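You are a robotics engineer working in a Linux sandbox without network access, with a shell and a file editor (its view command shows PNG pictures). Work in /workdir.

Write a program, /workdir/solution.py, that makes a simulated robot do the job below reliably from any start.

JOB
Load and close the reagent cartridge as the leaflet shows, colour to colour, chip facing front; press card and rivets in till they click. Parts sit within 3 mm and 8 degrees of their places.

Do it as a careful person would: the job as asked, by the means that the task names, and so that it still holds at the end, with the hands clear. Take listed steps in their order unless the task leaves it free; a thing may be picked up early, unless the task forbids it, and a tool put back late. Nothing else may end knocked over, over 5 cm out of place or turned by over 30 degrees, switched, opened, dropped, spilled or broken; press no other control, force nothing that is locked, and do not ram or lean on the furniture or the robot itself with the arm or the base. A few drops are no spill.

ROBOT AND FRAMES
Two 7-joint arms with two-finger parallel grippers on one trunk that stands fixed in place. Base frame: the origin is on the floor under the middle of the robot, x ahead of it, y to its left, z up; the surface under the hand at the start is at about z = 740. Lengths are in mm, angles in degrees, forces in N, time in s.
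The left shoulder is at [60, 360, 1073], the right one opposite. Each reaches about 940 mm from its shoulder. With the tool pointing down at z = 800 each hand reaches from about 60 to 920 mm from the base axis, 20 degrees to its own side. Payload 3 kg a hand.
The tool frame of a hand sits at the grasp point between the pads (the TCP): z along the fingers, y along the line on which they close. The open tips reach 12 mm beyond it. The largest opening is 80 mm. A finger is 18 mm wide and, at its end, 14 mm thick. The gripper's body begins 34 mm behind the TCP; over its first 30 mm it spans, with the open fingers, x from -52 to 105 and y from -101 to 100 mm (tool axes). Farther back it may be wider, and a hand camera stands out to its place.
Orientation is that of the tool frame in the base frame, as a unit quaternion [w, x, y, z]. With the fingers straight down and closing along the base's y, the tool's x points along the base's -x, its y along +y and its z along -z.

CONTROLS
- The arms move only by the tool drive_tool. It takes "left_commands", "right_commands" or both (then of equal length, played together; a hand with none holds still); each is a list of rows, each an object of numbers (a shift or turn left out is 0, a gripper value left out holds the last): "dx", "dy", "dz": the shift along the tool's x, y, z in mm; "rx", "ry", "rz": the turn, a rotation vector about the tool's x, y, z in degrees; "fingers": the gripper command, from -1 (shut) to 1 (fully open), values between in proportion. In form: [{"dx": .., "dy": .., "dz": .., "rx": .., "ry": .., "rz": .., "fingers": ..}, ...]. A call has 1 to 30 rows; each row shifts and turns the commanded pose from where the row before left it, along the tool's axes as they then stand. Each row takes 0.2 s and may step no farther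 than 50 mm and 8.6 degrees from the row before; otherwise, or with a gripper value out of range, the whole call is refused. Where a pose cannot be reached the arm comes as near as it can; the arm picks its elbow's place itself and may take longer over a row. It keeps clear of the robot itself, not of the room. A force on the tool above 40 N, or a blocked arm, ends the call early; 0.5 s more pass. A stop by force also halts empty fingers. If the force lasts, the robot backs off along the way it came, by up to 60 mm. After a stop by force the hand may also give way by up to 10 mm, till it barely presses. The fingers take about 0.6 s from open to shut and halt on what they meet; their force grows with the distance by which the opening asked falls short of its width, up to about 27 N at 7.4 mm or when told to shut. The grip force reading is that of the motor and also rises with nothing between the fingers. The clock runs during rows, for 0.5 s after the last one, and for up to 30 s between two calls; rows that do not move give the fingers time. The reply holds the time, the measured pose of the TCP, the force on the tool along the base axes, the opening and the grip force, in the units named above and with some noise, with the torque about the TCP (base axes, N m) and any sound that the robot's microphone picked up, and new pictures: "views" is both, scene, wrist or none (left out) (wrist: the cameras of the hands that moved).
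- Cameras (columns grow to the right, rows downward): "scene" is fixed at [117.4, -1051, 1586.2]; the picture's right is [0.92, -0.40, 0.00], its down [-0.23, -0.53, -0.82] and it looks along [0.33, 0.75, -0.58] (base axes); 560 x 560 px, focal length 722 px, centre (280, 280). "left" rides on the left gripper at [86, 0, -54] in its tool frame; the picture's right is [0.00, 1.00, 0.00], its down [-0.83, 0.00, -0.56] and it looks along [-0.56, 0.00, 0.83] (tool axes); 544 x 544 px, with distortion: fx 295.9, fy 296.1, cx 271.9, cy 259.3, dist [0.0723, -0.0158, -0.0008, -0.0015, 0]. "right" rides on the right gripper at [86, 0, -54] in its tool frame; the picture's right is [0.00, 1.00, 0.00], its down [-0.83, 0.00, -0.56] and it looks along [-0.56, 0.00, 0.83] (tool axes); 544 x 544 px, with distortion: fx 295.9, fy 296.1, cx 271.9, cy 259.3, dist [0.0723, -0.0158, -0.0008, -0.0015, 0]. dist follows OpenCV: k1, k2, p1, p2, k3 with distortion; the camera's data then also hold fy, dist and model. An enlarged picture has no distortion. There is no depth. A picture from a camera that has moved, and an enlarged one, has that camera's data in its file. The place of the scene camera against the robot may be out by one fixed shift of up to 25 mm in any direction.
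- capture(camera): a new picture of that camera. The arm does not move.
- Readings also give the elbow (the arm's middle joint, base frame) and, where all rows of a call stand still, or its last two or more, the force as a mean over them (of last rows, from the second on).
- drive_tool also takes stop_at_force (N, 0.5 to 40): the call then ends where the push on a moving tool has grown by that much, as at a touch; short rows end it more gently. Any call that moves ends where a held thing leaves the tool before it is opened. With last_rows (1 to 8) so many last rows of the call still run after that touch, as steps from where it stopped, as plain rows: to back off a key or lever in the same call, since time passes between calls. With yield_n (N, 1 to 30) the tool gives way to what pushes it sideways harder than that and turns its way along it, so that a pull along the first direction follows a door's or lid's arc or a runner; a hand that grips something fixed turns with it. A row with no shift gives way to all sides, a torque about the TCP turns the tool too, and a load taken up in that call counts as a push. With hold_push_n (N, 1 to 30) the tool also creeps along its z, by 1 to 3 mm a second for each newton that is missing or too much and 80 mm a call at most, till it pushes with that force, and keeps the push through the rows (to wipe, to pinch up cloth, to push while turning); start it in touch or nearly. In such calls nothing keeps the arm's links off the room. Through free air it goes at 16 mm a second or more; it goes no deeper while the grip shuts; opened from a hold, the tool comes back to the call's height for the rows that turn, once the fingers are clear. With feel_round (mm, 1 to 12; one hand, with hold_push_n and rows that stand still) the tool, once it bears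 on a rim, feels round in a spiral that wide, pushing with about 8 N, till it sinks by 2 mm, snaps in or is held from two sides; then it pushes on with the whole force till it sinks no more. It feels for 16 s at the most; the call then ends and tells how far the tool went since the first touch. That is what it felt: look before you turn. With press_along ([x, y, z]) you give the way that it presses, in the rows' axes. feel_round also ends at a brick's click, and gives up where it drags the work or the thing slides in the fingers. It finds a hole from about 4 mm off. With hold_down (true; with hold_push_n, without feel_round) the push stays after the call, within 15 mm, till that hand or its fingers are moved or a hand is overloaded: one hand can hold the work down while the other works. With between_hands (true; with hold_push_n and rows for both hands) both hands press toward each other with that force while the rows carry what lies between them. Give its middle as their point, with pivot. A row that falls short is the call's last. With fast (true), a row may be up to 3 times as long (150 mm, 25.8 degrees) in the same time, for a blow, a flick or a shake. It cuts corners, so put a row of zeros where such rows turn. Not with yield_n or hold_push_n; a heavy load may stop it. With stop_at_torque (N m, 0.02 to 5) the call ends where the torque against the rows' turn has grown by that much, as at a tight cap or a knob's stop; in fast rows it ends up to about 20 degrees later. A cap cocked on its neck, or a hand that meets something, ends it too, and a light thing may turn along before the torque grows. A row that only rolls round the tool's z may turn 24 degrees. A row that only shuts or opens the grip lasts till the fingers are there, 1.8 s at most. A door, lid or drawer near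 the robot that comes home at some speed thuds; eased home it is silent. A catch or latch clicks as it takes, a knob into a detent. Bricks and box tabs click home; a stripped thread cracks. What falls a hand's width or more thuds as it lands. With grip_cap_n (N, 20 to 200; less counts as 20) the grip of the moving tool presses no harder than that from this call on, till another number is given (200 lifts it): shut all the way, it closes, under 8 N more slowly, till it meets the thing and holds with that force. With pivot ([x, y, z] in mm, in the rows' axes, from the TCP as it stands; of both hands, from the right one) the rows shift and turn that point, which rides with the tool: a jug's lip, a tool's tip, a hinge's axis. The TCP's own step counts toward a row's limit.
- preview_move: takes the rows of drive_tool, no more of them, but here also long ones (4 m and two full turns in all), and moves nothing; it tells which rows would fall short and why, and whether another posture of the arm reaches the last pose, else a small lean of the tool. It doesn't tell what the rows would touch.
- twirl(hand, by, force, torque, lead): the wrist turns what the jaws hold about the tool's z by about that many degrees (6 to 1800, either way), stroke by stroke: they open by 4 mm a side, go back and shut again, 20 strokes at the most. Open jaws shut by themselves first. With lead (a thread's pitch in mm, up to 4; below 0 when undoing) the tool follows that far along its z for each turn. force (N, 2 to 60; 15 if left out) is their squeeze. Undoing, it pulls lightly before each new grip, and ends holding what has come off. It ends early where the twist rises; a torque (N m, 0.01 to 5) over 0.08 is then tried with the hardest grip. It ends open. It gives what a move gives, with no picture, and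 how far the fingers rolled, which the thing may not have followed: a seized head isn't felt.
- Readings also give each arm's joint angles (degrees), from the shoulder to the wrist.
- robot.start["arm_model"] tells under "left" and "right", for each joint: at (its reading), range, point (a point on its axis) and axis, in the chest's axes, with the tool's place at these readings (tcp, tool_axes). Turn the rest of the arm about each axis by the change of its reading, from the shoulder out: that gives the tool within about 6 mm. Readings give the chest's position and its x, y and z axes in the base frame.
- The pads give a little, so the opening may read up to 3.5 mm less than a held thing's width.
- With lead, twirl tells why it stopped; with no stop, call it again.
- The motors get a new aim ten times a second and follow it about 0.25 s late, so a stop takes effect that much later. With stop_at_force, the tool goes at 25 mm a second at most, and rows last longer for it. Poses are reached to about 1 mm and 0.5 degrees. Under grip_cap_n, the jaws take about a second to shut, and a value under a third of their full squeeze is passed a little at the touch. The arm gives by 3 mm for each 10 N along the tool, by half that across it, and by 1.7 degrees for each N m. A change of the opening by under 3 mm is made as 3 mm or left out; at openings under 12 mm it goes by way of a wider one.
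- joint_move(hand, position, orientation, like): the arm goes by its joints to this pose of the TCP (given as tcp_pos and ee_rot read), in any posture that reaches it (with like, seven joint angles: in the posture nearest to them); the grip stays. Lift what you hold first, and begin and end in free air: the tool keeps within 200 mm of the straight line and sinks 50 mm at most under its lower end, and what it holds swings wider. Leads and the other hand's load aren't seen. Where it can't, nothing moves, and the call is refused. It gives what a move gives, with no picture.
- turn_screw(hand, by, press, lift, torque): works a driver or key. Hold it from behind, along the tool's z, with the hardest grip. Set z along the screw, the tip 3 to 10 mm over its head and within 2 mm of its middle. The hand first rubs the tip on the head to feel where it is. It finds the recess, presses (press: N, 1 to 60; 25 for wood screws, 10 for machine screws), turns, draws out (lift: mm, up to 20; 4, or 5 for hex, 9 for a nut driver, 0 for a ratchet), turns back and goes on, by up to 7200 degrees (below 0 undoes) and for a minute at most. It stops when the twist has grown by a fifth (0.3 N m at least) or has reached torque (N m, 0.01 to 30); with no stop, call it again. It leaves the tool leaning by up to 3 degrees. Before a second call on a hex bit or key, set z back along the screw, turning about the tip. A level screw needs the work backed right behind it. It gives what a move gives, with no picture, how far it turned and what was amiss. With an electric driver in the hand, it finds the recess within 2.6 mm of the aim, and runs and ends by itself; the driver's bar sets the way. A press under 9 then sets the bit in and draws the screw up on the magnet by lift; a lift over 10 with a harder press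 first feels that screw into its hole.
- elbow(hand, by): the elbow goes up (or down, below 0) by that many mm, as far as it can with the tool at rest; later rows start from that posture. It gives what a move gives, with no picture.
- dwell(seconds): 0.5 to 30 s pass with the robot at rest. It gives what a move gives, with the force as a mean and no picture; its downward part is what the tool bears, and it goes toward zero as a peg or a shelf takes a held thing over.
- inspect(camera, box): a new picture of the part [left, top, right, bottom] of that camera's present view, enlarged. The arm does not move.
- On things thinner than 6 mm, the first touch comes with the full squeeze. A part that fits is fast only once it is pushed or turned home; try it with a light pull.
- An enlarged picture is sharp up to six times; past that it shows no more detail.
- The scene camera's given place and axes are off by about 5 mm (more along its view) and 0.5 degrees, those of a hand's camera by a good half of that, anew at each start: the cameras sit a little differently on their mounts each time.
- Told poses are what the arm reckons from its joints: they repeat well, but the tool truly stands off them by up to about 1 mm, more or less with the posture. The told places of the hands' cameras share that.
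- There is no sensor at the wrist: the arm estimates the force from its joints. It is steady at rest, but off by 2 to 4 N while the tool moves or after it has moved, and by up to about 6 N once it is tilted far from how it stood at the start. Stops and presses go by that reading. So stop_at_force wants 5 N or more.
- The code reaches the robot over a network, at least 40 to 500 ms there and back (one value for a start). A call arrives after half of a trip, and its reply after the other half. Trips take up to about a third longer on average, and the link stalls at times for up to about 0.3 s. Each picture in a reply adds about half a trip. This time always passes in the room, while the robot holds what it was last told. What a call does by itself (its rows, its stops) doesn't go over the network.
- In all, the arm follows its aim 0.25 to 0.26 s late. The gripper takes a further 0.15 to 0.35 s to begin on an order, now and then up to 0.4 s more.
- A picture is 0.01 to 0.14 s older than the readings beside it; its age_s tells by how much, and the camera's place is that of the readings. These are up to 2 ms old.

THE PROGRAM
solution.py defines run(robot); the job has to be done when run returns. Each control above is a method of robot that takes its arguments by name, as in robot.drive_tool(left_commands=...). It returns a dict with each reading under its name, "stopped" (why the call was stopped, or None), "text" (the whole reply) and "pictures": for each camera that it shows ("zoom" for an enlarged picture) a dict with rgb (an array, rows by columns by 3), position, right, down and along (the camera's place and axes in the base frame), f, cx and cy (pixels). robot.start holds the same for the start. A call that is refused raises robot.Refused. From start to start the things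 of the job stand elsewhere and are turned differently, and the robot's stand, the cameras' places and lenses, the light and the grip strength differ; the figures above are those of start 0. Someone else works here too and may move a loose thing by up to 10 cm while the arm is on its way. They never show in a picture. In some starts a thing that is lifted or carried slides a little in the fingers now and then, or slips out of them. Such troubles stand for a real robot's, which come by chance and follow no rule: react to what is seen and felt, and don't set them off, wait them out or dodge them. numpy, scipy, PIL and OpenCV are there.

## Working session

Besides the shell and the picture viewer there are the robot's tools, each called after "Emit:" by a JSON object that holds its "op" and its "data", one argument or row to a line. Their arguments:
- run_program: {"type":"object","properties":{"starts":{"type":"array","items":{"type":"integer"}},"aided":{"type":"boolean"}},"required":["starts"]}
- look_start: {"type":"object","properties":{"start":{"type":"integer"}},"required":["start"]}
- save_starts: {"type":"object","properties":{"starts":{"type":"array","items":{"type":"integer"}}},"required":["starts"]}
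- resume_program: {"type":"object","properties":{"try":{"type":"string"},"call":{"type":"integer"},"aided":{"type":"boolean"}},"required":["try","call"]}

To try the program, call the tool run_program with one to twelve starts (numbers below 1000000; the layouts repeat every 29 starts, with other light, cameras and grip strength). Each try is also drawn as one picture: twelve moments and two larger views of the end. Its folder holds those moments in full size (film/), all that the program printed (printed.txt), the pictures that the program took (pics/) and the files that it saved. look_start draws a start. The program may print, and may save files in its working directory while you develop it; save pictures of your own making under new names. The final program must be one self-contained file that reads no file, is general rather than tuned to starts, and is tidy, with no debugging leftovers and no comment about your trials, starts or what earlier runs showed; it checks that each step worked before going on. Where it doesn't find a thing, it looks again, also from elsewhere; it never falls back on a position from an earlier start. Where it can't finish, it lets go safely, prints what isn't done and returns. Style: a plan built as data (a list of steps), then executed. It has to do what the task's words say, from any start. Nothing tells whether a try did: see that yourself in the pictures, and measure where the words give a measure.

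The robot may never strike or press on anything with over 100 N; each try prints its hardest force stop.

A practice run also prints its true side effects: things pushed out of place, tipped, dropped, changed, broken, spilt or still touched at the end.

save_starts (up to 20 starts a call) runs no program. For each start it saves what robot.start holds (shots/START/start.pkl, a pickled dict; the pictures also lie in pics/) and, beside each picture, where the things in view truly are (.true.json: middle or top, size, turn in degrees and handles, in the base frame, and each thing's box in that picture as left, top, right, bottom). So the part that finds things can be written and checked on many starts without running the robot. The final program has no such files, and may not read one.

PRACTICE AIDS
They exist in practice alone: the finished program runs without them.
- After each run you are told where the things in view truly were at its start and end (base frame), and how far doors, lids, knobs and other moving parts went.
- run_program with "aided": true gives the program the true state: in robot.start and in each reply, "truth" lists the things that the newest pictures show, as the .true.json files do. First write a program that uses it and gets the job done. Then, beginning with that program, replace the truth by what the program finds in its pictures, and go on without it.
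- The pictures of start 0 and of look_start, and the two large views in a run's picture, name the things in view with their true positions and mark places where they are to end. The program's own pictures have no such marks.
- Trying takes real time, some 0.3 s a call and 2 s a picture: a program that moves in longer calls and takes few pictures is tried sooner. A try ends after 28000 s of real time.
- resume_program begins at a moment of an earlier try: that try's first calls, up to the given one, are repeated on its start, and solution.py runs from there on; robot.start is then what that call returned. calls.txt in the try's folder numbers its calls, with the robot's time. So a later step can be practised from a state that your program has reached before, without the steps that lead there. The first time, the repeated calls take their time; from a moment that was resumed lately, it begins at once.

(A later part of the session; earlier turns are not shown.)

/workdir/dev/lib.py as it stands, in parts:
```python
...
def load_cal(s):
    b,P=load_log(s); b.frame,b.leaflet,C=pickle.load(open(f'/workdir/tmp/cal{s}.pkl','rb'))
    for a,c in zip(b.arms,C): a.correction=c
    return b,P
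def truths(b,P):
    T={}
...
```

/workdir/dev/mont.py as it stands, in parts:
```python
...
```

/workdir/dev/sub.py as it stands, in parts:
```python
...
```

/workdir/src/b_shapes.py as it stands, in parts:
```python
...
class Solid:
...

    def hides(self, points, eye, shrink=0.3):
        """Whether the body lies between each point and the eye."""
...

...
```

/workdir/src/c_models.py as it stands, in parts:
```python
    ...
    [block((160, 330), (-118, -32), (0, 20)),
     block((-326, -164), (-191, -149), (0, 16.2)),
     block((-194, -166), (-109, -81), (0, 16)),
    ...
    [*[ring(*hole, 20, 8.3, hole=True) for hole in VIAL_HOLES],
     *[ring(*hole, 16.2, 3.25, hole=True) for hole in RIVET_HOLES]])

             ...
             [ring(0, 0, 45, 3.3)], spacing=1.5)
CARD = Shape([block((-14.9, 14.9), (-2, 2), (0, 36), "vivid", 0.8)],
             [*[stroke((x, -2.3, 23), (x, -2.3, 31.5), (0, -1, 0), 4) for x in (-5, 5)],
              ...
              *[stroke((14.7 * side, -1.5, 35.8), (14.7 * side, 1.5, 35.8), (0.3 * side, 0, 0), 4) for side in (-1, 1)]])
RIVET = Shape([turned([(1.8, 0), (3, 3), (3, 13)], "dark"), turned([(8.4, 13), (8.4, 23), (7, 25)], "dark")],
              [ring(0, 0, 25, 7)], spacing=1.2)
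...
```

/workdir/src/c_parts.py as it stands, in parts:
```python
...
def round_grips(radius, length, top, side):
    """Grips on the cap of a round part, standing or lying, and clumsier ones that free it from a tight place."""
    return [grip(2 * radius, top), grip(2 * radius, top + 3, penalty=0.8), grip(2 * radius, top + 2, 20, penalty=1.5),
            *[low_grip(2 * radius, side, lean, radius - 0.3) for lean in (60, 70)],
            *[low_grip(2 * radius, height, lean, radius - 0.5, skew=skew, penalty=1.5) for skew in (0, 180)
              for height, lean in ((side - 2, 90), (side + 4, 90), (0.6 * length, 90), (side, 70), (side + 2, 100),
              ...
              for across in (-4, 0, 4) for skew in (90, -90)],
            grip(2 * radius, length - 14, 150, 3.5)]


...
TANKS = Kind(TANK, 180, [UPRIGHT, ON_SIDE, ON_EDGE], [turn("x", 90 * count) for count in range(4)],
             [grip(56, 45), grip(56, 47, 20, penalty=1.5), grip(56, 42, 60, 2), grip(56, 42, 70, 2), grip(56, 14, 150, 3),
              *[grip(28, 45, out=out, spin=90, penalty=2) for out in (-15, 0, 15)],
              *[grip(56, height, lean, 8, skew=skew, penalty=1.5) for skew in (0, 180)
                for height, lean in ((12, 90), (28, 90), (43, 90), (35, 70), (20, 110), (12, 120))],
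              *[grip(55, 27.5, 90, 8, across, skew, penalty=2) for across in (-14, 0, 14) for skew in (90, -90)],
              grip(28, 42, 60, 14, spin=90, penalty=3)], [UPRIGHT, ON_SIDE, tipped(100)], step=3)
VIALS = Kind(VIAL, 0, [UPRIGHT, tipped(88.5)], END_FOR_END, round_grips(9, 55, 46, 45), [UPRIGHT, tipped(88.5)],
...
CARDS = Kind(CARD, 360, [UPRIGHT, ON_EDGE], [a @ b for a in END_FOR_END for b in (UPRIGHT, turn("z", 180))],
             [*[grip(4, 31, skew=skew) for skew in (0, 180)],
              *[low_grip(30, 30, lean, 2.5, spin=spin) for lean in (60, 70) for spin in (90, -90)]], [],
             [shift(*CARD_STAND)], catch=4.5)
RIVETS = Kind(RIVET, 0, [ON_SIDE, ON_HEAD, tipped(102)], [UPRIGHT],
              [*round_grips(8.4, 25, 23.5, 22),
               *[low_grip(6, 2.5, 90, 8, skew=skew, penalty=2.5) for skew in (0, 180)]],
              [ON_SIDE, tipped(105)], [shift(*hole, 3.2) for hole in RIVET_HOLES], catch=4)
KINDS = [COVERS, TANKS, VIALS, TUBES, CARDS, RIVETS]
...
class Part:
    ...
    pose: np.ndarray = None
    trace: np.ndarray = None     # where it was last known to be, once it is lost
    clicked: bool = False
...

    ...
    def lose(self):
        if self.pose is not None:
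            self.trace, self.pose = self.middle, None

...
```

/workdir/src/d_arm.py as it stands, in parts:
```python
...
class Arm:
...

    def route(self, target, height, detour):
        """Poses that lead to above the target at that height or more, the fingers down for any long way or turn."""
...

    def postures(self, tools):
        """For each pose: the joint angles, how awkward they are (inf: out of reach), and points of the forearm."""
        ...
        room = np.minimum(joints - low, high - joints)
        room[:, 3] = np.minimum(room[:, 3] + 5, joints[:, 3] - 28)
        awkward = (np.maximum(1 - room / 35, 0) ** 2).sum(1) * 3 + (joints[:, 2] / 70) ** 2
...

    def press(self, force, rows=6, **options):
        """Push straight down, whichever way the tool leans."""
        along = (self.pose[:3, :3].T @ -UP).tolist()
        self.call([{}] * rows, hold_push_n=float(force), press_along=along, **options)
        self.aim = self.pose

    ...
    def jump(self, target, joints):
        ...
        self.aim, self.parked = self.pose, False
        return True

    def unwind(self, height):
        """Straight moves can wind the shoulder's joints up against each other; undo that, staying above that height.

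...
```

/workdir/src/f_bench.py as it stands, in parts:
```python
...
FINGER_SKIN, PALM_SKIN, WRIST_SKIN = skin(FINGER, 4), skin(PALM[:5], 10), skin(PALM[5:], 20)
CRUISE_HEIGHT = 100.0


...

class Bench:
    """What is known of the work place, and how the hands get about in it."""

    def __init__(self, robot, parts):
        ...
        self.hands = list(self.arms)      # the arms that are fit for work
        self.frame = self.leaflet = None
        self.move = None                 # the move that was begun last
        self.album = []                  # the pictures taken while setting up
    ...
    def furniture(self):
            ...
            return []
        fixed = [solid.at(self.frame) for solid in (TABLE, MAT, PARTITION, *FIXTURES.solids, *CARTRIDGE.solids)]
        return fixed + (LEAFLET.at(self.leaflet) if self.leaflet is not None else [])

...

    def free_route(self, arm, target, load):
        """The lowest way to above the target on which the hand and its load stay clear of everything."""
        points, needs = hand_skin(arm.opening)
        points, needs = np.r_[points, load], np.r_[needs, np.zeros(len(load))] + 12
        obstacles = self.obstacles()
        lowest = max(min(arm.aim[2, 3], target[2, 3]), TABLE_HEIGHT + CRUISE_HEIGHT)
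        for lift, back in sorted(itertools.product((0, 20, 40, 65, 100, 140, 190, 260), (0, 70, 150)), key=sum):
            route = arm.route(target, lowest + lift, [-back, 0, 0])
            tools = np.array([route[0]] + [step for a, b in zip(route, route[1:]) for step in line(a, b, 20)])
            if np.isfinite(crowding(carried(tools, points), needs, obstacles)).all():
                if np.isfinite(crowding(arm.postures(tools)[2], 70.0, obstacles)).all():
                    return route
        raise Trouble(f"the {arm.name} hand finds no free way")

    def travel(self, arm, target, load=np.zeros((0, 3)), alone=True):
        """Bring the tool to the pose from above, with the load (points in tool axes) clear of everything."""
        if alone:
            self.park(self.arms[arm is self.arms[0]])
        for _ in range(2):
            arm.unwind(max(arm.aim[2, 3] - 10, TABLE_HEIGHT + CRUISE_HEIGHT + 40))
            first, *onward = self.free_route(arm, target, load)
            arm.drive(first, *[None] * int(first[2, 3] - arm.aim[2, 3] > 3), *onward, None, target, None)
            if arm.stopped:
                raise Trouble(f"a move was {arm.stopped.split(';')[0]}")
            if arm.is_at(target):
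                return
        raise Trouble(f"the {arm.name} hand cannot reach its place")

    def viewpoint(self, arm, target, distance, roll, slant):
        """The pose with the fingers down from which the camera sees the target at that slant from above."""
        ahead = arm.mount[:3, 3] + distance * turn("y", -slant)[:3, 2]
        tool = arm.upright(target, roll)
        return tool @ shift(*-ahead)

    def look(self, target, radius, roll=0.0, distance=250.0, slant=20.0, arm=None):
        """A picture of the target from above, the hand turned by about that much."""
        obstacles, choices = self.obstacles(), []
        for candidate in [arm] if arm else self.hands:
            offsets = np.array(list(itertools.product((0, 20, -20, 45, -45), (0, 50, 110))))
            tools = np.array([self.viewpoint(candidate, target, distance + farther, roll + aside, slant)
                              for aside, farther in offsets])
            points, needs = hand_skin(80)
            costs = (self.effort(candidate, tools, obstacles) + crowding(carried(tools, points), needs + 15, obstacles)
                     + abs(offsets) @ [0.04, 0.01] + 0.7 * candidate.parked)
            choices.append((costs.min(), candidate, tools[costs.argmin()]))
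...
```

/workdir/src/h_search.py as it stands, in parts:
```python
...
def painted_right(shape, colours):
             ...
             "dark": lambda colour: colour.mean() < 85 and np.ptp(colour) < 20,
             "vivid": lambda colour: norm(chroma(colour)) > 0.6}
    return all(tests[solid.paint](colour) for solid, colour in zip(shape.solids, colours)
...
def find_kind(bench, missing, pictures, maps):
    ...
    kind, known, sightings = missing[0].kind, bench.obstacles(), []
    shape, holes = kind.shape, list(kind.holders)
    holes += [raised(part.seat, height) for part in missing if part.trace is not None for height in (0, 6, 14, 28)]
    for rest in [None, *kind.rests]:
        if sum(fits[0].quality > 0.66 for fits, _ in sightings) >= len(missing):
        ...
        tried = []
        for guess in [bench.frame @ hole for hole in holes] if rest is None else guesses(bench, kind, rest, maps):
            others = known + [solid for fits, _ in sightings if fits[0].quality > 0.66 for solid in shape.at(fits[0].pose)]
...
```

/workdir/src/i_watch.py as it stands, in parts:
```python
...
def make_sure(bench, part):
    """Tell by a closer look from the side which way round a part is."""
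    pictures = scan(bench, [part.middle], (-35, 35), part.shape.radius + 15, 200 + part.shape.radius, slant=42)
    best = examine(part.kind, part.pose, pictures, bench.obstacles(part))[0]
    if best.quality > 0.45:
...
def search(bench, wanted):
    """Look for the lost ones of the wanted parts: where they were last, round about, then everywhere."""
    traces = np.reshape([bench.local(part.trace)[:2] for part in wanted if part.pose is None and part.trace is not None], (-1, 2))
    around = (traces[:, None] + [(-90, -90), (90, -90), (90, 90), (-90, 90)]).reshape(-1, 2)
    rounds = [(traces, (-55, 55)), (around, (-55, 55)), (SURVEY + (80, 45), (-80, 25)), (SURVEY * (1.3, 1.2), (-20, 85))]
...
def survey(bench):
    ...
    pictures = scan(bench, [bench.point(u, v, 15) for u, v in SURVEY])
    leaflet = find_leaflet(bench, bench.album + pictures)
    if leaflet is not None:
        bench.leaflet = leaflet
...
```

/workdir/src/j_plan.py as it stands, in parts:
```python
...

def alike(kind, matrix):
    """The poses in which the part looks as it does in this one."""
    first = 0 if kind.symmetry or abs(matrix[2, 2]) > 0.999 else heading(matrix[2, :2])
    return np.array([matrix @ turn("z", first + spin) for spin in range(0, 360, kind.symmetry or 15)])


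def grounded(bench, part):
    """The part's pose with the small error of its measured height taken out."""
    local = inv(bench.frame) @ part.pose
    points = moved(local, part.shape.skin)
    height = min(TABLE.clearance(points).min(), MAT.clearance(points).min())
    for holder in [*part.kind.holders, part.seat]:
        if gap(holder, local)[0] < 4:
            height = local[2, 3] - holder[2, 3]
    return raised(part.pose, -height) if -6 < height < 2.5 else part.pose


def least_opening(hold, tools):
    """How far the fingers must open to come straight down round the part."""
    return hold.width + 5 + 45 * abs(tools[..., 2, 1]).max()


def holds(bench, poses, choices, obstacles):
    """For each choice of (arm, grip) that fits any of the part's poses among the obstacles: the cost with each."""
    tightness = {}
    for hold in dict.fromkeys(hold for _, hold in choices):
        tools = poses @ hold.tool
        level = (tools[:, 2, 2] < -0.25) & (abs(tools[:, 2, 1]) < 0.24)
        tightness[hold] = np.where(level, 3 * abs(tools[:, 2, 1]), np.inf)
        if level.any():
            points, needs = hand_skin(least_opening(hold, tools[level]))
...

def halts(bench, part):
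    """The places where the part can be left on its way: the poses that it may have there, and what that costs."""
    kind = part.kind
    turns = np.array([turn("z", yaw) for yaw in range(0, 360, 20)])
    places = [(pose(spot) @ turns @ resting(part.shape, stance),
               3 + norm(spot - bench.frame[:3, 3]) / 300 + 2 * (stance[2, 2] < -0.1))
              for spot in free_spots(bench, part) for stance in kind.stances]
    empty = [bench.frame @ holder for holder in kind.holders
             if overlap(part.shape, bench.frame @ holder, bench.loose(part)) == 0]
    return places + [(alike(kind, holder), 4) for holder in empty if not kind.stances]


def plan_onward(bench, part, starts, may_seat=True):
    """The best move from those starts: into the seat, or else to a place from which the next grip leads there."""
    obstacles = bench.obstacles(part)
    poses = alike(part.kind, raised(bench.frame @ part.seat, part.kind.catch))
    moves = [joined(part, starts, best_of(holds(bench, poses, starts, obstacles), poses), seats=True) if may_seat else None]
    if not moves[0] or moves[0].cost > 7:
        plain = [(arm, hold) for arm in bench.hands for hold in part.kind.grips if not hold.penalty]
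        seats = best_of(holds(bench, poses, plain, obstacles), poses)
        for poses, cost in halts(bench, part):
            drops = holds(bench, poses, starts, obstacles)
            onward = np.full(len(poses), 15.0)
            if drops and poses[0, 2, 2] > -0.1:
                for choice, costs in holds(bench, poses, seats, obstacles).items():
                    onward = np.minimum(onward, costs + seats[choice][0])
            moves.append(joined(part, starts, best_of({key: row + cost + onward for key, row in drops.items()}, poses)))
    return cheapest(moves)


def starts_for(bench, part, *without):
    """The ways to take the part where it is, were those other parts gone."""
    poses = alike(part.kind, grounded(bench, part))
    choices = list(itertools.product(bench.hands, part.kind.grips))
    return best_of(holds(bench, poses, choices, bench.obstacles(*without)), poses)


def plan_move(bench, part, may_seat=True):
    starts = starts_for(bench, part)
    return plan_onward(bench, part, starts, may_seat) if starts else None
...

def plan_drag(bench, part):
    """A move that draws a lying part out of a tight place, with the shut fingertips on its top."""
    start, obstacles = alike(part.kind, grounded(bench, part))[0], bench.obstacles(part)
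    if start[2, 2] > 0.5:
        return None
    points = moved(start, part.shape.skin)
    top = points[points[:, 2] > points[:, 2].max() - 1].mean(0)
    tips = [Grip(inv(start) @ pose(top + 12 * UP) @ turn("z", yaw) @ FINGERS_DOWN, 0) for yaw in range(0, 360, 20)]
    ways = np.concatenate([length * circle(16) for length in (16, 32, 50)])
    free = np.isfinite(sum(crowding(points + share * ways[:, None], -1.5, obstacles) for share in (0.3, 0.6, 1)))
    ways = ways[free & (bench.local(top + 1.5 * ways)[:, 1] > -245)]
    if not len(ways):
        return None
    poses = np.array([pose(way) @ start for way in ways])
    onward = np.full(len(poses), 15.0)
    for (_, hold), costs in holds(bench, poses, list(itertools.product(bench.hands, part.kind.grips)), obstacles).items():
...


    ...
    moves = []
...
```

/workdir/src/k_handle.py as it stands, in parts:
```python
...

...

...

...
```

```bash
cd /workdir && cat > tmp/t.py <<'E'
exec(open('/workdir/dev/lib.py').read())
ims=[]
for s in (0,1,2,4,5,8,11,14,16,18,20,23,28):
    b,P=load_parts(s); pics=[p for k in P if k not in('pads',) for p in P[k]]
    if s==0: print({k:len(v) for k,v in P.items()})
    out=[]
    for pv in ((-245,-170,16),(245,-75,20)):
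        ps=[p for p in P['survey'] if p.shows(b.point(*pv),30)]
        r=fit(FIXTURES,b.frame,ps,spread([3,3,1],[.1,.1,1]),b.loose(),pivot=np.array(pv,float))
        out.append((pose_change(b.frame,r.pose,np.array(pv,float))[:3]@b.frame[:3,:3]).round(1))
    c=b.parts[11]; t=b.parts[0]
    col=lambda p:paints(p.shape,p.pose,[q for q in P['survey'] if q.shows(p.middle)],b.obstacles(p))[-1]
    print(s,*out,col(c),col(t))
    if s in(0,5): ims+=crops(pics,c.middle,30,n=6,size=200)
save('/workdir/tmp/a.png',np.vstack([np.hstack(ims[:6]),np.hstack(ims[6:])]))
E
OMP_NUM_THREADS=1 python3 tmp/t.py
```

```text
{'pad': 2, 'cal': 6, 'survey': 24}
0 [-0.3  1.5  1.2] [-0.5 -1.2  0.1] [ 45. 115.  78.] [ 32.5  142.5  136.75]
1 [-0.2 -1.1  1.5] [-0.6  0.4 -0. ] [ 37.5 125.   82. ] [ 75.5 202.  204. ]
2 [-0.8  2.4  1.1] [ 0.7 -0.6  0.3] [ 48.  115.5  76.5] [ 42.  145.5 140.5]
4 [-1.8  0.9  1.3] [-0.6 -1.1 -0.5] [24.  64.  39.5] [ 25.5 119.5 115.5]
5 [ 0.2 -0.1  0.8] [ 0.4 -0.1  0.7] [22. 86. 48.] [ 39.5 154.5 148.5]
8 [ 0.5 -0.   1.2] [0.2 0.6 0.7] [ 65.75 120.5   80.25] [ 39.5 151.  145.5]
11 [ 0.3 -0.3  1. ] [0.3 0.2 0.6] [28.75 81.25 49.5 ] [ 17.  109.  108.5]
14 [ 0.4 -0.7  0.4] [0.2 0.8 1.1] [ 52.  117.   73.5] [ 77.5  201.75 199.75]
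16 [ 0.  -0.3  1.2] [0.  0.1 0.1] [27.5 80.  55.5] [ 15. 108. 105.]
18 [-0.5 -0.8  1.4] [-0.5  0.5  0.6] [26.25 96.5  61.  ] [ 35.75 146.75 145.5 ]
20 [-0.6  0.7  1.4] [-0.5  0.1  1. ] [43.  91.  54.5] [ 25.  136.5 133. ]
23 [-0.2  0.5  1. ] [-0.2 -0.5  0.1] [20.5 87.  55. ] [ 43.5  149.75 146.75]
28 [-0. -0.  1.] [-0.1  0.1  0.4] [77.5 94.  53.5] [ 43. 137. 131.]
```

View /workdir/tmp/a.png

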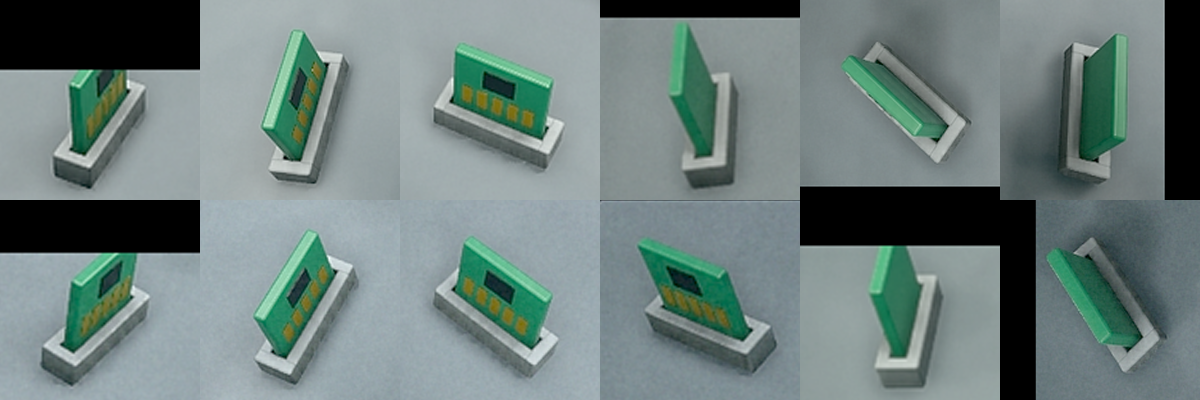

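```bash
cd /workdir && cat > tmp/e.py <<'E'
exec(open('/workdir/dev/sub.py').read())
# ---- shapes
sub('b_shapes.py','''    def hides(self, points, eye, shrink=0.3):''','''    def top(self, places):
        """The body's height over places (x, y); far below the floor beside it."""
        normals, offsets = self.roof
        return ((offsets - places @ normals[:, :2].T) / np.maximum(normals[:, 2], 1e-9)).min(-1)

    def hides(self, points, eye, shrink=0.3):''')
# ---- models
sub('c_models.py','block((-326, -164), (-191, -149), (0, 16.2))','block((-326, -164), (-191, -149), (0, 17))')
sub('c_models.py','ring(*hole, 16.2, 3.25, hole=True)','ring(*hole, 17, 3.25, hole=True)')
swap('c_models.py','CARD = Shape(','RIVET = Shape(','''CARD = Shape([block((-14.9, 14.9), (-2, 2), (0, 36), "green", 0.8)],
             [*[stroke((x, -2.3, 23), (x, -2.3, 31.5), (0, -1, 0), 4) for x in (-5, 5)],
              *[stroke((-5, -2.3, z), (5, -2.3, z), (0, -1, 0), 4) for z in (23, 31.5)],
              *[stroke((-12.5, -2.1, z), (12.5, -2.1, z), (0, -1, 0), 5) for z in (12.5, 20.5)],
              *[stroke((x, -1.5, 35.8), (x, 1.5, 35.8), (x / 50, 0, 0), 4) for x in (-14.7, 14.7)]])
''')
sub('h_search.py','''             "vivid": lambda colour: norm(chroma(colour)) > 0.6}''','''             "green": lambda colour: colour[1] > 1.15 * max(colour[0], 1.08 * colour[2]),
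             "vivid": lambda colour: norm(chroma(colour)) > 0.6}''')
# ---- parts
sub('c_parts.py','''grip(2 * radius, top + 3, penalty=0.8), grip(2 * radius, top + 2, 20, penalty=1.5),
''','''grip(2 * radius, top + 3, penalty=0.8),
            *[grip(2 * radius, top + 2, lean, skew=skew, penalty=1.5) for lean in (20, 40) for skew in (0, 180)],
''')
swap('c_parts.py','             [grip(56, 45), grip(56, 47, 20','              *[grip(56, height, lean, 8','''             [grip(56, 45), grip(56, 42, 60, 2), grip(56, 42, 70, 2), grip(56, 14, 150, 3, penalty=1),
              *[grip(56, 46, lean, skew=skew, penalty=1.5) for lean in (20, 40) for skew in (0, 180)],
              *[grip(28, 45, out=out, spin=90, penalty=2) for out in (-15, 0, 15)],
              *[grip(28, 45, lean, 10, skew=skew, spin=90, penalty=2.5) for lean in (20, 40) for skew in (0, 180)],
''')
sub('c_parts.py','''              grip(28, 42, 60, 14, spin=90, penalty=3)], [UPRIGHT, ON_SIDE, tipped(100)], step=3)''',
'''              *[grip(28, height, 90, 17, skew=skew, spin=90, penalty=2) for height in (14, 41) for skew in (0, 180)],
              *[grip(28, 42, lean, 16, spin=90) for lean in (60, 70)]],
             [UPRIGHT, ON_SIDE, ON_EDGE, tipped(100)], step=3)''')
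sub('c_parts.py','grip(2 * radius, length - 14, 150, 3.5)]','grip(2 * radius, length - 14, 150, 3.5, penalty=1)]')
swap('c_parts.py','             [*[grip(4, 31, skew=skew)','RIVETS = Kind','''             [*[grip(4, 31, skew=skew) for skew in (0, 180)],
              *[low_grip(30, 30, lean, 2.5, spin=spin) for lean in (60, 70) for spin in (90, -90)],
              *[low_grip(30, 6, 115, 2.5, spin=spin, penalty=1) for spin in (90, -90)],
              *[low_grip(30 + 6 * (skew % 180 > 0), 18, 90, 2.5, skew=skew, spin=spin, penalty=1.5)
                for skew in range(0, 360, 90) for spin in (90, -90)]],
             [ON_EDGE, inv(ON_EDGE)], [shift(*CARD_STAND)], catch=4.5)
''')
sub('c_parts.py','shift(*hole, 3.2) for hole in RIVET_HOLES','shift(*hole, 3.8) for hole in RIVET_HOLES')
sub('c_parts.py','''    trace: np.ndarray = None     # where it was last known to be, once it is lost''','''    trace: np.ndarray = None     # the pose that it had when it was last lost''')
sub('c_parts.py','self.trace, self.pose = self.middle, None','self.trace, self.pose = self.pose, None')
# ---- arm
swap('d_arm.py','    def route(self, target, height, detour):','    def postures(','''    def route(self, target, step):
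        """Poses, a row apart, that lead to the target, with the fingers down for any long way or turn."""
        first, last = self.roll(self.aim), self.roll(target)
        first += 360 * np.round((self.joints[6] - first) / 360)
        distance, turned_by = gap(self.aim, target)
        corners = [self.aim, target]
        if distance > 150 or turned_by > 40 or abs(last - first) > 60:
            count = 2 + int(abs(last - first) / 60)
            places = np.linspace(self.aim[:3, 3], target[:3, 3], count)
            corners[1:1] = map(self.upright, places, np.linspace(first, last, count))
        return np.array([self.aim] + [tool for a, b in zip(corners, corners[1:]) for tool in line(a, b, step)])

    def drawn_in(self, tools):
        """The poses, drawn toward the shoulder by as much as they would overstretch the arm."""
        elbow, wrist = self.joint_points[3:5]
        longest = norm(elbow - self.shoulder) + norm(wrist - elbow) - 6
        *aside, back = moved(inv(self.zero_tool), wrist)
        way = tools[:, :3, 3] + back * tools[:, :3, 2] - self.shoulder
        length = np.hypot((way * tools[:, :3, 2]).sum(1), norm(np.cross(way, tools[:, :3, 2]), axis=1) - norm(aside))
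        tools = tools.copy()
        tools[:, :2, 3] -= 1.1 * np.maximum(length - longest, 0)[:, None] * unit(way[:, :2])
        return tools

''')
sub('d_arm.py','joints[:, 3] - 28)','joints[:, 3] - 36)')
sub('d_arm.py','''        along = (self.pose[:3, :3].T @ -UP).tolist()
        self.call([{}] * rows, hold_push_n=float(force), press_along=along, **options)
''','''        self.call([{}] * rows, **self.pushing(force), **options)
''')
sub('d_arm.py','''    def press(self, force, rows=6, **options):
        """Push straight down, whichever way the tool leans."""
''','''    def pushing(self, force):
        """The options of a call that pushes straight down, whichever way the tool leans."""
        return {"hold_push_n": float(force), "press_along": (-self.pose[2, :3]).tolist()}

    def press(self, force, rows=6, **options):
''')
# ---- bench
sub('f_bench.py','''CRUISE_HEIGHT = 100.0
''','''CRUISE_HEIGHT = TABLE_HEIGHT + 100     # the least for an empty hand
MARGIN = 12                            # kept all round the hand and its load on their way
''')
for f in ('k_handle.py',): sub(f,'TABLE_HEIGHT + CRUISE_HEIGHT + 20','CRUISE_HEIGHT + 20')
sub('f_bench.py','''class Bench:
''','''class Relief:
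    """For each place, the height above which there is the margin to all obstacles."""
    CELL, CORNER, SIZE = 4, np.array([-100, -1300]), np.array([350, 650])

    def __init__(self, obstacles):
        heights = np.zeros(self.SIZE, "f4")
        for solid in obstacles:
            area = tuple(map(slice, self.cells(solid.low), self.cells(solid.high) + 1))
            places = np.moveaxis(np.mgrid[area], 0, -1) * self.CELL + self.CORNER
            heights[area] = np.maximum(heights[area], solid.top(places))
        disc = cv2.getStructuringElement(cv2.MORPH_ELLIPSE, (2 * MARGIN // self.CELL + 1,) * 2)
        self.heights = cv2.dilate(heights, disc) + MARGIN

    def cells(self, points):
        return np.rint((points[..., :2] - self.CORNER) / self.CELL).astype(int).clip(0, self.SIZE - 1)

    def lift(self, points):
        """For each row of points, by how much it has to be raised."""
        cells = self.cells(points)
        return (self.heights[cells[..., 0], cells[..., 1]] - points[..., 2]).max(1)


class Bench:
''')
sub('f_bench.py','''        self.frame = self.leaflet = None
''','''        self.frame = self.leaflet = None  # the poses of the cartridge and the leaflet
        self.board = None                # that of the mat with its racks, on which the cartridge has some play
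''')
swap('f_bench.py','        fixed = [solid.at(self.frame) for solid in (TABLE','        return fixed + (LEAF','''        board = self.frame if self.board is None else self.board
        fixed = [solid.at(board) for solid in (TABLE, MAT, PARTITION, *FIXTURES.solids)] + CARTRIDGE.at(self.frame)
''')
swap('f_bench.py','    def free_route(','    def viewpoint(','''    def free_route(self, arm, target, load):
        """A way to above the target that stays clear of everything.

        A load goes slowly, and where it would not fall far or out of reach.
        """
        obstacles = self.obstacles()
        relief, direct = Relief(obstacles), arm.route(target, 24 if len(load) else 40)
        points = np.r_[hand_skin(arm.width)[0][::2], load]
        if not len(load):
            direct[:, 2, 3] = np.maximum(direct[:, 2, 3], CRUISE_HEIGHT)
        steps = np.arange(len(direct))
        slopes = 12 * np.maximum(abs(steps - steps[:, None]) - 0.5, 0)
        routes = []
        for swerves in itertools.product((0, -30, 30, -60, 60, -100, -150) if len(load) else (0, -70, -150), repeat=2):
            tools = direct.copy()
            tools[:, 0, 3] += np.interp(steps / steps[-1], (0, 0.25, 0.75, 1), (0, *swerves, 0))
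            tools = arm.drawn_in(tools)
            least = tools[:, 2, 3] + relief.lift(carried(tools, points))
            tools[:, 2, 3] = np.maximum((least - slopes).max(1), 0 if len(load) else tools[:, 2, 3])
            astray = np.maximum(abs(self.local(tools[:, :3, 3])[:, 1] + 90) - 110, 0).mean() if len(load) else 0
            cost = tools[:, 2, 3].mean() + 0.06 * np.abs(swerves).sum() + 0.4 * astray
            routes += [(cost + lift, raised(tools, lift)) for lift in (0, 40, 100, 200)]
        for cost, tools in sorted(routes, key=lambda route: route[0]):
            if cost < CRUISE_HEIGHT + 450 and np.isfinite(crowding(arm.postures(tools)[2], 70.0, obstacles)).all():
                return tools
        raise Trouble(f"the {arm.name} hand finds no free way")

    def travel(self, arm, target, load=np.zeros((0, 3)), alone=True):
        """Bring the tool to the pose from above, with the load (points in tool axes) clear of everything."""
        if alone:
            self.park(self.arms[arm is self.arms[0]])
        for again in (False, True):
            if again or not len(load):
                arm.unwind(max(arm.aim[2, 3] - 10, CRUISE_HEIGHT + 40))
            first, *onward = self.free_route(arm, target, load)
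            arm.drive(first, *[None] * int(first[2, 3] - arm.aim[2, 3] > 3), *onward, None, target, None, step=48)
            if arm.stopped:
                raise Trouble(f"a move was {arm.stopped.split(';')[0]}")
            if arm.is_at(target):
                return
        raise Trouble(f"the {arm.name} hand cannot reach its place")

''')
sub('f_bench.py','''itertools.product((0, 20, -20, 45, -45), (0, 50, 110))))
            tools = np.array([self.viewpoint(candidate, target, distance + farther, roll + aside, slant)
                              for aside, farther in offsets])''','''itertools.product((0, 20, -20, 45, -45), (0, 50, 110), (0, 43 - slant))))
            tools = np.array([self.viewpoint(candidate, target, distance + farther, roll + aside, slant + lower)
                              for aside, farther, lower in offsets])''')
sub('f_bench.py','abs(offsets) @ [0.04, 0.01]','abs(offsets) @ [0.04, 0.01, 0.06]')
# ---- search / watch
sub('h_search.py','''    shape, holes = kind.shape, list(kind.holders)
    holes += [raised(part.seat, height) for part in missing if part.trace is not None for height in (0, 6, 14, 28)]
''','''    shape, holes = kind.shape, [bench.board @ holder for holder in kind.holders]
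    holes += [raised(bench.frame @ part.seat, height)
              for part in missing if part.trace is not None for height in (0, 6, 14, 28)]
''')
sub('h_search.py','for guess in [bench.frame @ hole for hole in holes] if rest is None','for guess in holes if rest is None')
sub('i_watch.py','''    """Tell by a closer look from the side which way round a part is."""
''','''    """Tell by a closer look from the side which way round a part is; a tie goes to the least turn since it was lost."""
    def merit(result):
        return result.evidence - (gap(result.pose, part.trace)[1] / 15 if part.trace is not None else 0)

''')
sub('i_watch.py','best = examine(part.kind, part.pose, pictures, bench.obstacles(part))[0]','best = max(examine(part.kind, part.pose, pictures, bench.obstacles(part)), key=merit)')
swap('i_watch.py','    traces = np.reshape(','    around =','''    lost = [part for part in wanted if part.pose is None and part.trace is not None]
    traces = np.reshape([bench.local(moved(part.trace, part.shape.centre))[:2] for part in lost], (-1, 2))
''')
sub('i_watch.py','''    leaflet = find_leaflet(bench, bench.album + pictures)
''','''    bench.board = fit(FIXTURES, bench.frame, pictures, spread([2, 2, 0.1], [0.02, 0.02, 0.6]), pivot=np.zeros(3)).pose
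    leaflet = find_leaflet(bench, bench.album + pictures)
''')
# ---- plan
swap('j_plan.py','def alike(kind, matrix):','def holds(','''def alike(kind, matrix):
    """The poses in which the part looks as it does in this one; a round one that lies has its x axis up."""
    first = 0 if kind.symmetry or abs(matrix[2, 2]) > 0.999 else heading(matrix[2, :2])
    step = kind.symmetry or (15 if abs(matrix[2, 2]) > 0.8 else 360)
    return np.array([matrix @ turn("z", first + spin) for spin in range(0, 360, step)])


def grounded(bench, part):
    """The part's pose with the small error of its measured height taken out."""
    local = inv(bench.frame) @ part.pose
    points = moved(local, part.shape.skin)
    height = min(TABLE.clearance(points).min(), MAT.clearance(points).min())
    for holder in [*part.kind.holders, raised(part.seat, part.kind.catch)]:
        away = moved(local, part.shape.centre) - moved(holder, part.shape.centre)
        if norm(away) < 5:
            height = away[2]
    return raised(part.pose, -height) if -6 < height < 2.5 else part.pose


def least_opening(hold, tools):
    """How far the fingers must open to come straight down round the part."""
    return hold.width and hold.width + 5 + 45 * abs(tools[..., 2, 1]).min()


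''')
sub('j_plan.py','''        level = (tools[:, 2, 2] < -0.25) & (abs(tools[:, 2, 1]) < 0.24)
        tightness[hold] = np.where(level, 3 * abs(tools[:, 2, 1]), np.inf)
''','''        list_ = abs(tools[:, 2, 1])
        level = (tools[:, 2, 2] < -0.25) & (list_ < min(list_.min() + 0.08, 0.6, (79 - hold.width) / 45))
        tightness[hold] = np.where(level, 3 * list_, np.inf)
'''.replace('list_','heel'))
swap('j_plan.py','def halts(bench, part):','def starts_for(','''def halts(bench, part):
    """The places where the part can be left on its way: the poses that it may have there, and what that costs."""
    turns = np.array([turn("z", yaw) for yaw in range(0, 360, 20)])
    start = (part.trace if part.pose is None else part.pose)[:3, 3]
    return [(pose(spot) @ turns @ resting(part.shape, stance),
             3 + (norm(spot - start) + norm(spot - bench.frame[:3, 3])) / 500 + 2 * (stance[2, 2] < -0.1))
            for spot in free_spots(bench, part) for stance in part.kind.stances]


def seat_goals(bench, part, choices):
    """For the choices that can put the part into its seat, the cost and the pose.

    The slot also holds the card back to front, so that the next grip can turn it round.
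    """
    poses, extra = alike(part.kind, raised(bench.frame @ part.seat, part.kind.catch)), 0
    if part.kind is CARDS:
        poses, extra = np.r_[poses, poses @ turn("z", 180)], np.array([0, 6])
    found = holds(bench, poses, choices, bench.obstacles(part))
    return best_of({choice: costs + extra for choice, costs in found.items()}, poses)


def plan_onward(bench, part, starts, may_seat=True):
    """The best move from those starts: into the seat, or else to a place from which a plain grip leads on."""
    obstacles = bench.obstacles(part)
    moves = [joined(part, starts, seat_goals(bench, part, starts), seats=True) if may_seat else None]
    if not moves[0] or moves[0].cost > 7:
        plain = [(arm, hold) for arm in bench.hands for hold in part.kind.grips if not hold.penalty]
        seats = {choice: cost for choice, (cost, _) in seat_goals(bench, part, plain).items()}
        for poses, cost in halts(bench, part):
            drops = holds(bench, poses, starts, obstacles)
            onward = np.full(len(poses), 18.0)
            if drops and poses[0, 2, 2] > -0.1:
                for choice, costs in holds(bench, poses, plain, obstacles).items():
                    onward = np.minimum(onward, costs + seats.get(choice, 9))
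            moves.append(joined(part, starts, best_of({key: row + cost + onward for key, row in drops.items()}, poses)))
    return cheapest(moves)


''')
swap('j_plan.py','def plan_drag(bench, part):',None,'''def plan_drag(bench, part):
    """A move that draws a lying part out of a tight or far place, with the shut fingertips on its top."""
    start, obstacles = grounded(bench, part), bench.obstacles(part)
    points = moved(start, part.shape.skin)
    top = points[points[:, 2] > points[:, 2].max() - 1].mean(0)
    ways = np.concatenate([length * circle(16) for length in (16, 32, 50)])
    free = np.isfinite(sum(crowding(points + share * ways[:, None], -2.0, obstacles) for share in (0.3, 0.6, 1)))
    ways = ways[free & (bench.local(top + 1.5 * ways)[:, 1] > min(-245, bench.local(top)[1]))]
    touches = [*itertools.product([0], (0, -7, 7), (0, -10, 10)), *itertools.product((25, 45, 65), [-9], [0]), (-25, 9, 0)]
    tips = [Grip(inv(start) @ pose(top) @ turn("z", yaw) @ turn("y", lean) @ FINGERS_DOWN @ shift(-x, -y, -12), 0,
                 norm([lean / 2, x, y]) / 10) for lean, x, y in touches for yaw in range(0, 360, 20)]
    starts = best_of(holds(bench, start[None], list(itertools.product(bench.hands, tips)), obstacles), start[None])
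    starts = dict(sorted(starts.items(), key=lambda item: item[1][0] + item[0][1].penalty)[:8])
    if not starts or not len(ways):
        return None
    poses = np.array([pose(way) @ start for way in ways])
    onward = 12 + norm(poses[:, :3, 3] - (500, 0, TABLE_HEIGHT), axis=1) / 20 - norm(top - (500, 0, TABLE_HEIGHT)) / 20
    for spin in inv(start) @ alike(part.kind, start)[:2]:
        found = holds(bench, poses @ spin, list(itertools.product(bench.hands, part.kind.grips)), obstacles)
        onward = np.min([onward, *[costs + 3 * hold.penalty for (_, hold), costs in found.items()]], axis=0)
    costs = 7 + onward + norm(ways, axis=1) / 30
    goals = {choice: row + costs for choice, row in holds(bench, poses, starts, obstacles).items()}
    return joined(part, starts, best_of(goals, poses), drags=True)


def next_move(bench, parts):
    """A move that brings one of the parts on, the first if it is easy; failing that, one that makes room."""
    moves = []
    for part in parts:
        moves.append(plan_move(bench, part))
        if moves[-1] and moves[-1].cost < 5:
            return moves[-1]
    move = cheapest(moves)
    if move and len(move.part.mishaps) > 1 and abs(move.start[2, 2]) < 0.5:
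        return cheapest([move, plan_drag(bench, move.part)])
    move = move or next(filter(None, (plan(bench, part) for plan in (plan_room, plan_drag) for part in parts)), None)
    if move is None:
        parts[0].lose()
        raise Trouble(f"no grip fits on the {parts[0].name}")
    return move
''')
# ---- handle
sub('k_handle.py','''        part.lose()
        raise Trouble(f"the fingers met''','''        part.lose()
        part.mishaps.append((arm, hold))
        raise Trouble(f"the fingers met''')
sub('k_handle.py','arm.drive(raised(arm.aim, 30), step=12)','arm.drive(raised(arm.aim, MARGIN), step=8)')
sub('k_handle.py','''    """Where the picture shows the seat; the arm's own reckoning of the cartridge counts as well."""''','''    """The cartridge's pose as the picture shows it round the seat; the arm's own reckoning counts as well."""''')
sub('k_handle.py','return (result.pose if result.found[0] > 0.55 else arm.frame) @ part.seat','return result.pose if result.found[0] > 0.55 else arm.frame')
sub('k_handle.py','bench.point(0, 0, POST_TOP + 12)[2] - foot if move.seats else 30)','bench.point(0, 0, POST_TOP)[2] - foot if move.seats else 0)')
sub('k_handle.py','''    bench.travel(arm, tool, load_of(move))
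    middle, goal''','''    bench.travel(arm, raised(tool, MARGIN), load_of(move))
    middle, goal''')
swap('k_handle.py','        poses = alike(part.kind, raised(measure_seat(','    return True\n\n\ndef lower','''        move.goal = measure_seat(bench, move, picture) @ inv(bench.frame) @ move.goal
''')
sub('k_handle.py',' and (move.seats or not kind.stances):',' and move.seats:')
swap('k_handle.py','''    if move.seats and part.kind is CARDS:''','def carry_out(','''    by_edges = part.kind is CARDS and move.grip.width > 10
    if part.kind is CARDS and not by_edges and angle(move.goal[:3, 0], bench.frame[:3, 0]) < 90:
        push_in(arm)
    part.pose, part.clicked = arm.pose @ inv(move.held), arm.heard_click
    open_round(bench, move, arm.pose, 3)
    arm.rise(arm.pose[2, 3] + HOVER)
    if move.seats and not by_edges:
        arm.drive(None)
        part.pose = raised(move.goal, -part.kind.catch * part.clicked)
        spot_check(bench, part, arm, spread([1.5, 1.5, 0.05 if part.clicked else 4], [2] * 3))
    else:
        part.lose()
        search(bench, [part])


''')
sub('k_handle.py','part.trace = arm.pose[:3, 3]','part.trace = arm.pose @ inv(move.held)')
sub('k_handle.py','raised(tool, 40), load_of(move))','raised(tool, 25), load_of(move))')
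sub('k_handle.py','step=2.5, hold_push_n=7.0)','step=2.5, **arm.pushing(7))')
sub('m_run.py','range(6 + 4 * len(parts))','range(10 + 4 * len(parts))')
sub('/workdir/dev/lib.py','''    for a,c in zip(b.arms,C): a.correction=c
''','''    for a,c in zip(b.arms,C): a.correction=c
    b.board=b.frame
''')
E
python3 tmp/e.py && OMP_NUM_THREADS=1 OPENBLAS_NUM_THREADS=1 timeout 560 python3 dev/plan.py 2>&1 | cut -c1-330; python3 - <<'E'
import json,glob
for f in glob.glob('/workdir/shots/18/pics/*scene.true.json'):
    d=json.load(open(f)); d=d.get('things',d) if isinstance(d,dict) else d
    print([t.get('centre') for t in d if 'rivet' in t['name']])
E
```

```text
0 (11s) front right rivet r c9.6 w25 l90 p2.0 t1>0 [ -71. -185.]; back left rivet r c9.9 w6 l90 p2.5 t0>0 [ -50. -187.]
1 (8s) cream tank l c4.1 w56 l40 p1.5 t51>40 ; back right rivet l c9.6 w0 l90 p0.7 t0>0 [-292. -127.]
2 (18s) 
4 (10s) black tank l c2.9 w56 l20 p1.5 t20>20 ; cream tank l c2.9 w56 l20 p1.5 t24>20 ; back left rivet r c10.2 w6 l90 p2.5 t0>0 [ -53. -170.]; back right rivet l c10.0 w6 l90 p2.5 t0>0 [-309.   29.]
5 (8s) black tank l c15.4 w56 l110 p1.5 t20>20 [-253.   17.]; black tank l c3.6 w56 l40 p1.5 t50>40 ; back left rivet r c10.0 w25 l90 p2.0 t0>0 [ -52. -189.]
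8 (5s) 
11 (12s) front left rivet l c11.6 w0 l90 p0.0 t0>0 [-312. -121.]
14 (18s) cream tank l c14.8 w56 l90 p1.5 t1>0 [-241.  -27.]; back left rivet l c9.8 w6 l90 p2.5 t0>0 [ -20. -147.]; back right rivet r c27.5 w16 l150 p1.0 t30>45 [ -72. -182.]
16 (14s) black tank l c3.4 w56 l20 p1.5 t20>20 ; cream tank l c3.5 w56 l40 p1.5 t40>40 ; back right rivet l c27.7 w16 l150 p1.0 t31>45 [ -49. -185.]
18 (4s) 
20 (3s) front left rivet r c10.1 w0 l91 p0.0 t0>0 [-260. -238.]; front right rivet l c16.3 w0 l90 p0.0 t0>0 [-99. 124.]; front right rivet l c9.9 w16 l100 p1.5 t10>10 [  65. -148.]
23 (17s) back left rivet l c9.8 w6 l90 p2.5 t0>0 [ -52. -189.]
28 (4s) brown vial r c9.6 w18 l100 p1.5 t11>11 [ 173. -184.]; brown vial r c2.0 w18 l60 p0.0 t29>60 
[[751.0, 250.0, 756.0], [547.0, 354.0, 749.0]]
```

```bash
cd /workdir && cat > tmp/e.py <<'E'
exec(open('/workdir/dev/sub.py').read())
sub('j_plan.py','(heel < min(heel.min() + 0.08, 0.6, (79 - hold.width) / 45))','(heel < np.clip(heel.min() + 0.05, 0.24, 0.6))')
sub('j_plan.py','return hold.width and hold.width + 5 + 45 * abs(tools[..., 2, 1]).min()','return hold.width and min(hold.width + 5 + 45 * abs(tools[..., 2, 1]).max(), 80)')
E
python3 tmp/e.py; cat > dev/mc.py <<'E'
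"kinematic Monte Carlo of drops: mc.py seed count"
exec(open('/workdir/dev/lib.py').read())
from multiprocessing import Pool
import copy
cv2.setNumThreads(1)
def put(arm,T): arm.aim=arm.pose=T; arm.joints=arm.postures(T[None])[0][0]
def carry(b,m):
    m.held=m.grip.tool; put(m.arm,raised(m.start@m.held,MARGIN)); m.arm.width=m.grip.width; keep=m.part.pose; m.part.pose=None
    foot=moved(m.goal,m.part.shape.corners)[:,2].min(); tool=raised(m.goal@m.held,b.point(0,0,POST_TOP)[2]-foot if m.seats else 0)
    if m.seats: tool=pose(-36*tool[:3,2]*[1,1,0])@tool
    try: return b.free_route(m.arm,raised(tool,MARGIN),load_of(m))
    finally: m.part.pose=keep
def apply(b,m):
    for a in b.arms: a.parked=a is not m.arm
    p=m.part; p.pose=raised(m.goal,-p.kind.catch) if m.seats and b.misfit(Part('',p.kind,p.seat,pose=m.goal))[2]<20 else m.goal
    if not m.seats and -.5<m.goal[2,2]<-.1 and not m.drags:
        z=moved(m.goal,p.shape.corners)[:,2].min(); p.pose=pose(p.middle*[1,1,0]+[0,0,z])@turn('z',heading(m.goal[:3,2])+180)@resting(p.shape,ON_SIDE)
def land(b,p,at,rng):
    obs=b.obstacles(p); k=p.kind
    rests={TANKS:[UPRIGHT]*4+[ON_SIDE]*4+[ON_EDGE],VIALS:[UPRIGHT]+[tipped(88.5)]*4,TUBES:[tipped(88.5)],CARDS:[ON_EDGE,inv(ON_EDGE)],RIVETS:[ON_SIDE]*6+[ON_HEAD],COVERS:[UPRIGHT]}[k]
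    for n in range(200):
        xy=at[:2]+rng.normal(0,14+n/2,2); yaw=rng.uniform(0,360) if k is not COVERS else heading(p.pose[:,0])+rng.normal(0,8)
        z=b.floor(np.r_[xy,0],obs)
        if z<700 or z>815: continue
        T=shift(*xy,z)@turn('z',yaw)@resting(p.shape,rests[rng.integers(len(rests))])
        if np.isfinite(crowding(moved(T,p.shape.skin)[None],-.3,obs))[0]: return T
def job(a):
    s,seed,rate=a; rng=np.random.default_rng([s,seed]); b,P=load_parts(s); del P; out=[]
    order=[p for p in b.parts if p.pose is not None and abs(b.local(p.middle)[0])<130 and b.local(p.middle)[1]>55]
    for p in order:
        m=plan_move(b,p,False)
        if m: apply(b,m)
    for group in (b.parts[:3],b.parts[3:7],b.parts[7:11],b.parts[11:13],b.parts[13:14],b.parts[14:]):
        for n in range(14):
            left=[p for p in group if p.pose is not None and not b.is_seated(p)]
            if not left: break
            try: m=next_move(b,left); t=time.time(); R=None if m.drags else carry(b,m); t=time.time()-t
            except Trouble as e: out.append(('BASE',s,str(e))); break
            if R is not None:
                p=m.part; foot=(carried(R,load_of(m))[...,2].min(1)-748); bad=~np.isfinite(m.arm.postures(R)[1])
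                out.append(('route',s,p.name,len(R),foot.round().astype(int).tolist(),int(bad.sum()),round(t,2)))
                if rng.random()<rate*(3 if p.kind in(CARDS,TUBES) else 1):
                    keep=[q.pose for q in b.parts]; i=int(min(rng.uniform(0,1),rng.uniform(0,1.3))*len(R)); T=land(b,p,moved(R[i]@inv(m.held),p.shape.centre),rng)
                    if T is not None:
                        p.pose=T; state=[q.pose for q in b.parts]; steps=''; res='loop'
                        for _ in range(8):
                            try: mm=next_move(b,[p]); mm.drags or carry(b,mm)
                            except Trouble as e: res=str(e)[:14]; break
                            steps+='d' if mm.drags else 'S' if mm.seats else 'h' if mm.part is p else 'o'; apply(b,mm)
                            if b.is_seated(p): res='ok'; break
                        out.append(('drop',s,p.name,res,steps,b.local(moved(T,p.shape.centre)).round().astype(int).tolist(),round(angle(T[:3,2],UP)),round(heading(b.frame[:3,:3].T@T[:3,2])),state))
                    for q,k in zip(b.parts,keep): q.pose=k
            apply(b,m)
    return out
if __name__=='__main__':
    seed,count,rate=int(sys.argv[1]),int(sys.argv[2]),float(sys.argv[3]); L=list(map(int,sys.argv[4:])) or [0,1,2,4,5,8,11,14,16,18,20,23,28]; allr=[]
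    with Pool(2) as pool:
        for r in pool.imap_unordered(job,[(s,seed+i,rate) for i in range(count) for s in L]): allr+=r; pickle.dump(allr,open('/workdir/tmp/mc.pkl','wb'))
E
OMP_NUM_THREADS=1 OPENBLAS_NUM_THREADS=1 timeout 560 python3 dev/mc.py 0 1 0 0 16 2>&1 | tail; python3 - <<'E'
import pickle
for r in pickle.load(open('/workdir/tmp/mc.pkl','rb'))[::3]: print(*r[1:4],r[4][::2] if r[0]=='route' else '',*r[5:7])
E
```

```text
0 teal tank 23 [4, 4, 21, 29, 29, 29, 29, 30, 54, 70, 76, 76] 0 0.12
0 red vial 20 [5, 19, 32, 32, 32, 32, 41, 47, 47, 47] 0 0.09
0 green vial 16 [12, 12, 12, 12, 12, 22, 46, 70] 0 0.08
0 pink vial 15 [32, 32, 32, 32, 32, 30, 54, 72] 0 0.08
0 library tube 9 [28, 22, 16, 36, 47] 0 0.06
0 back right rivet 24 [4, 4, 4, 12, 12, 21, 22, 28, 19, 12, 12, 12] 0 0.09
0 front right rivet 37 [12, 12, 12, 12, 12, 12, 12, 12, 12, 12, 12, 12, 12, 12, 28, 32, 50, 55, 53] 0 0.12
16 teal tank 13 [12, 18, 42, 66, 76, 76, 76] 0 0.11
16 orange vial 21 [26, 32, 32, 32, 32, 32, 20, 29, 47, 47, 47] 0 0.09
16 red vial 34 [22, 21, 20, 22, 16, 5, 5, 5, 5, 5, 5, 5, 5, 5, 5, 5, 5] 0 0.12
16 purple vial 18 [16, 16, 12, 12, 12, 12, 16, 29, 47] 0 0.09
16 pink vial 19 [5, 5, 6, 12, 12, 12, 14, 32, 54, 72] 0 0.09
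16 cover 10 [20, 20, 34, 58, 76] 0 0.07
16 front left rivet 19 [27, 29, 29, 29, 29, 23, 12, 12, 12, 12] 0 0.08
16 back right rivet 52 [12, 12, 12, 12, 12, 12, 12, 12, 25, 25, 25, 25, 25, 25, 12, 12, 12, 13, 31, 32, 37, 32, 32, 32, 16, 32] 0 0.13
```

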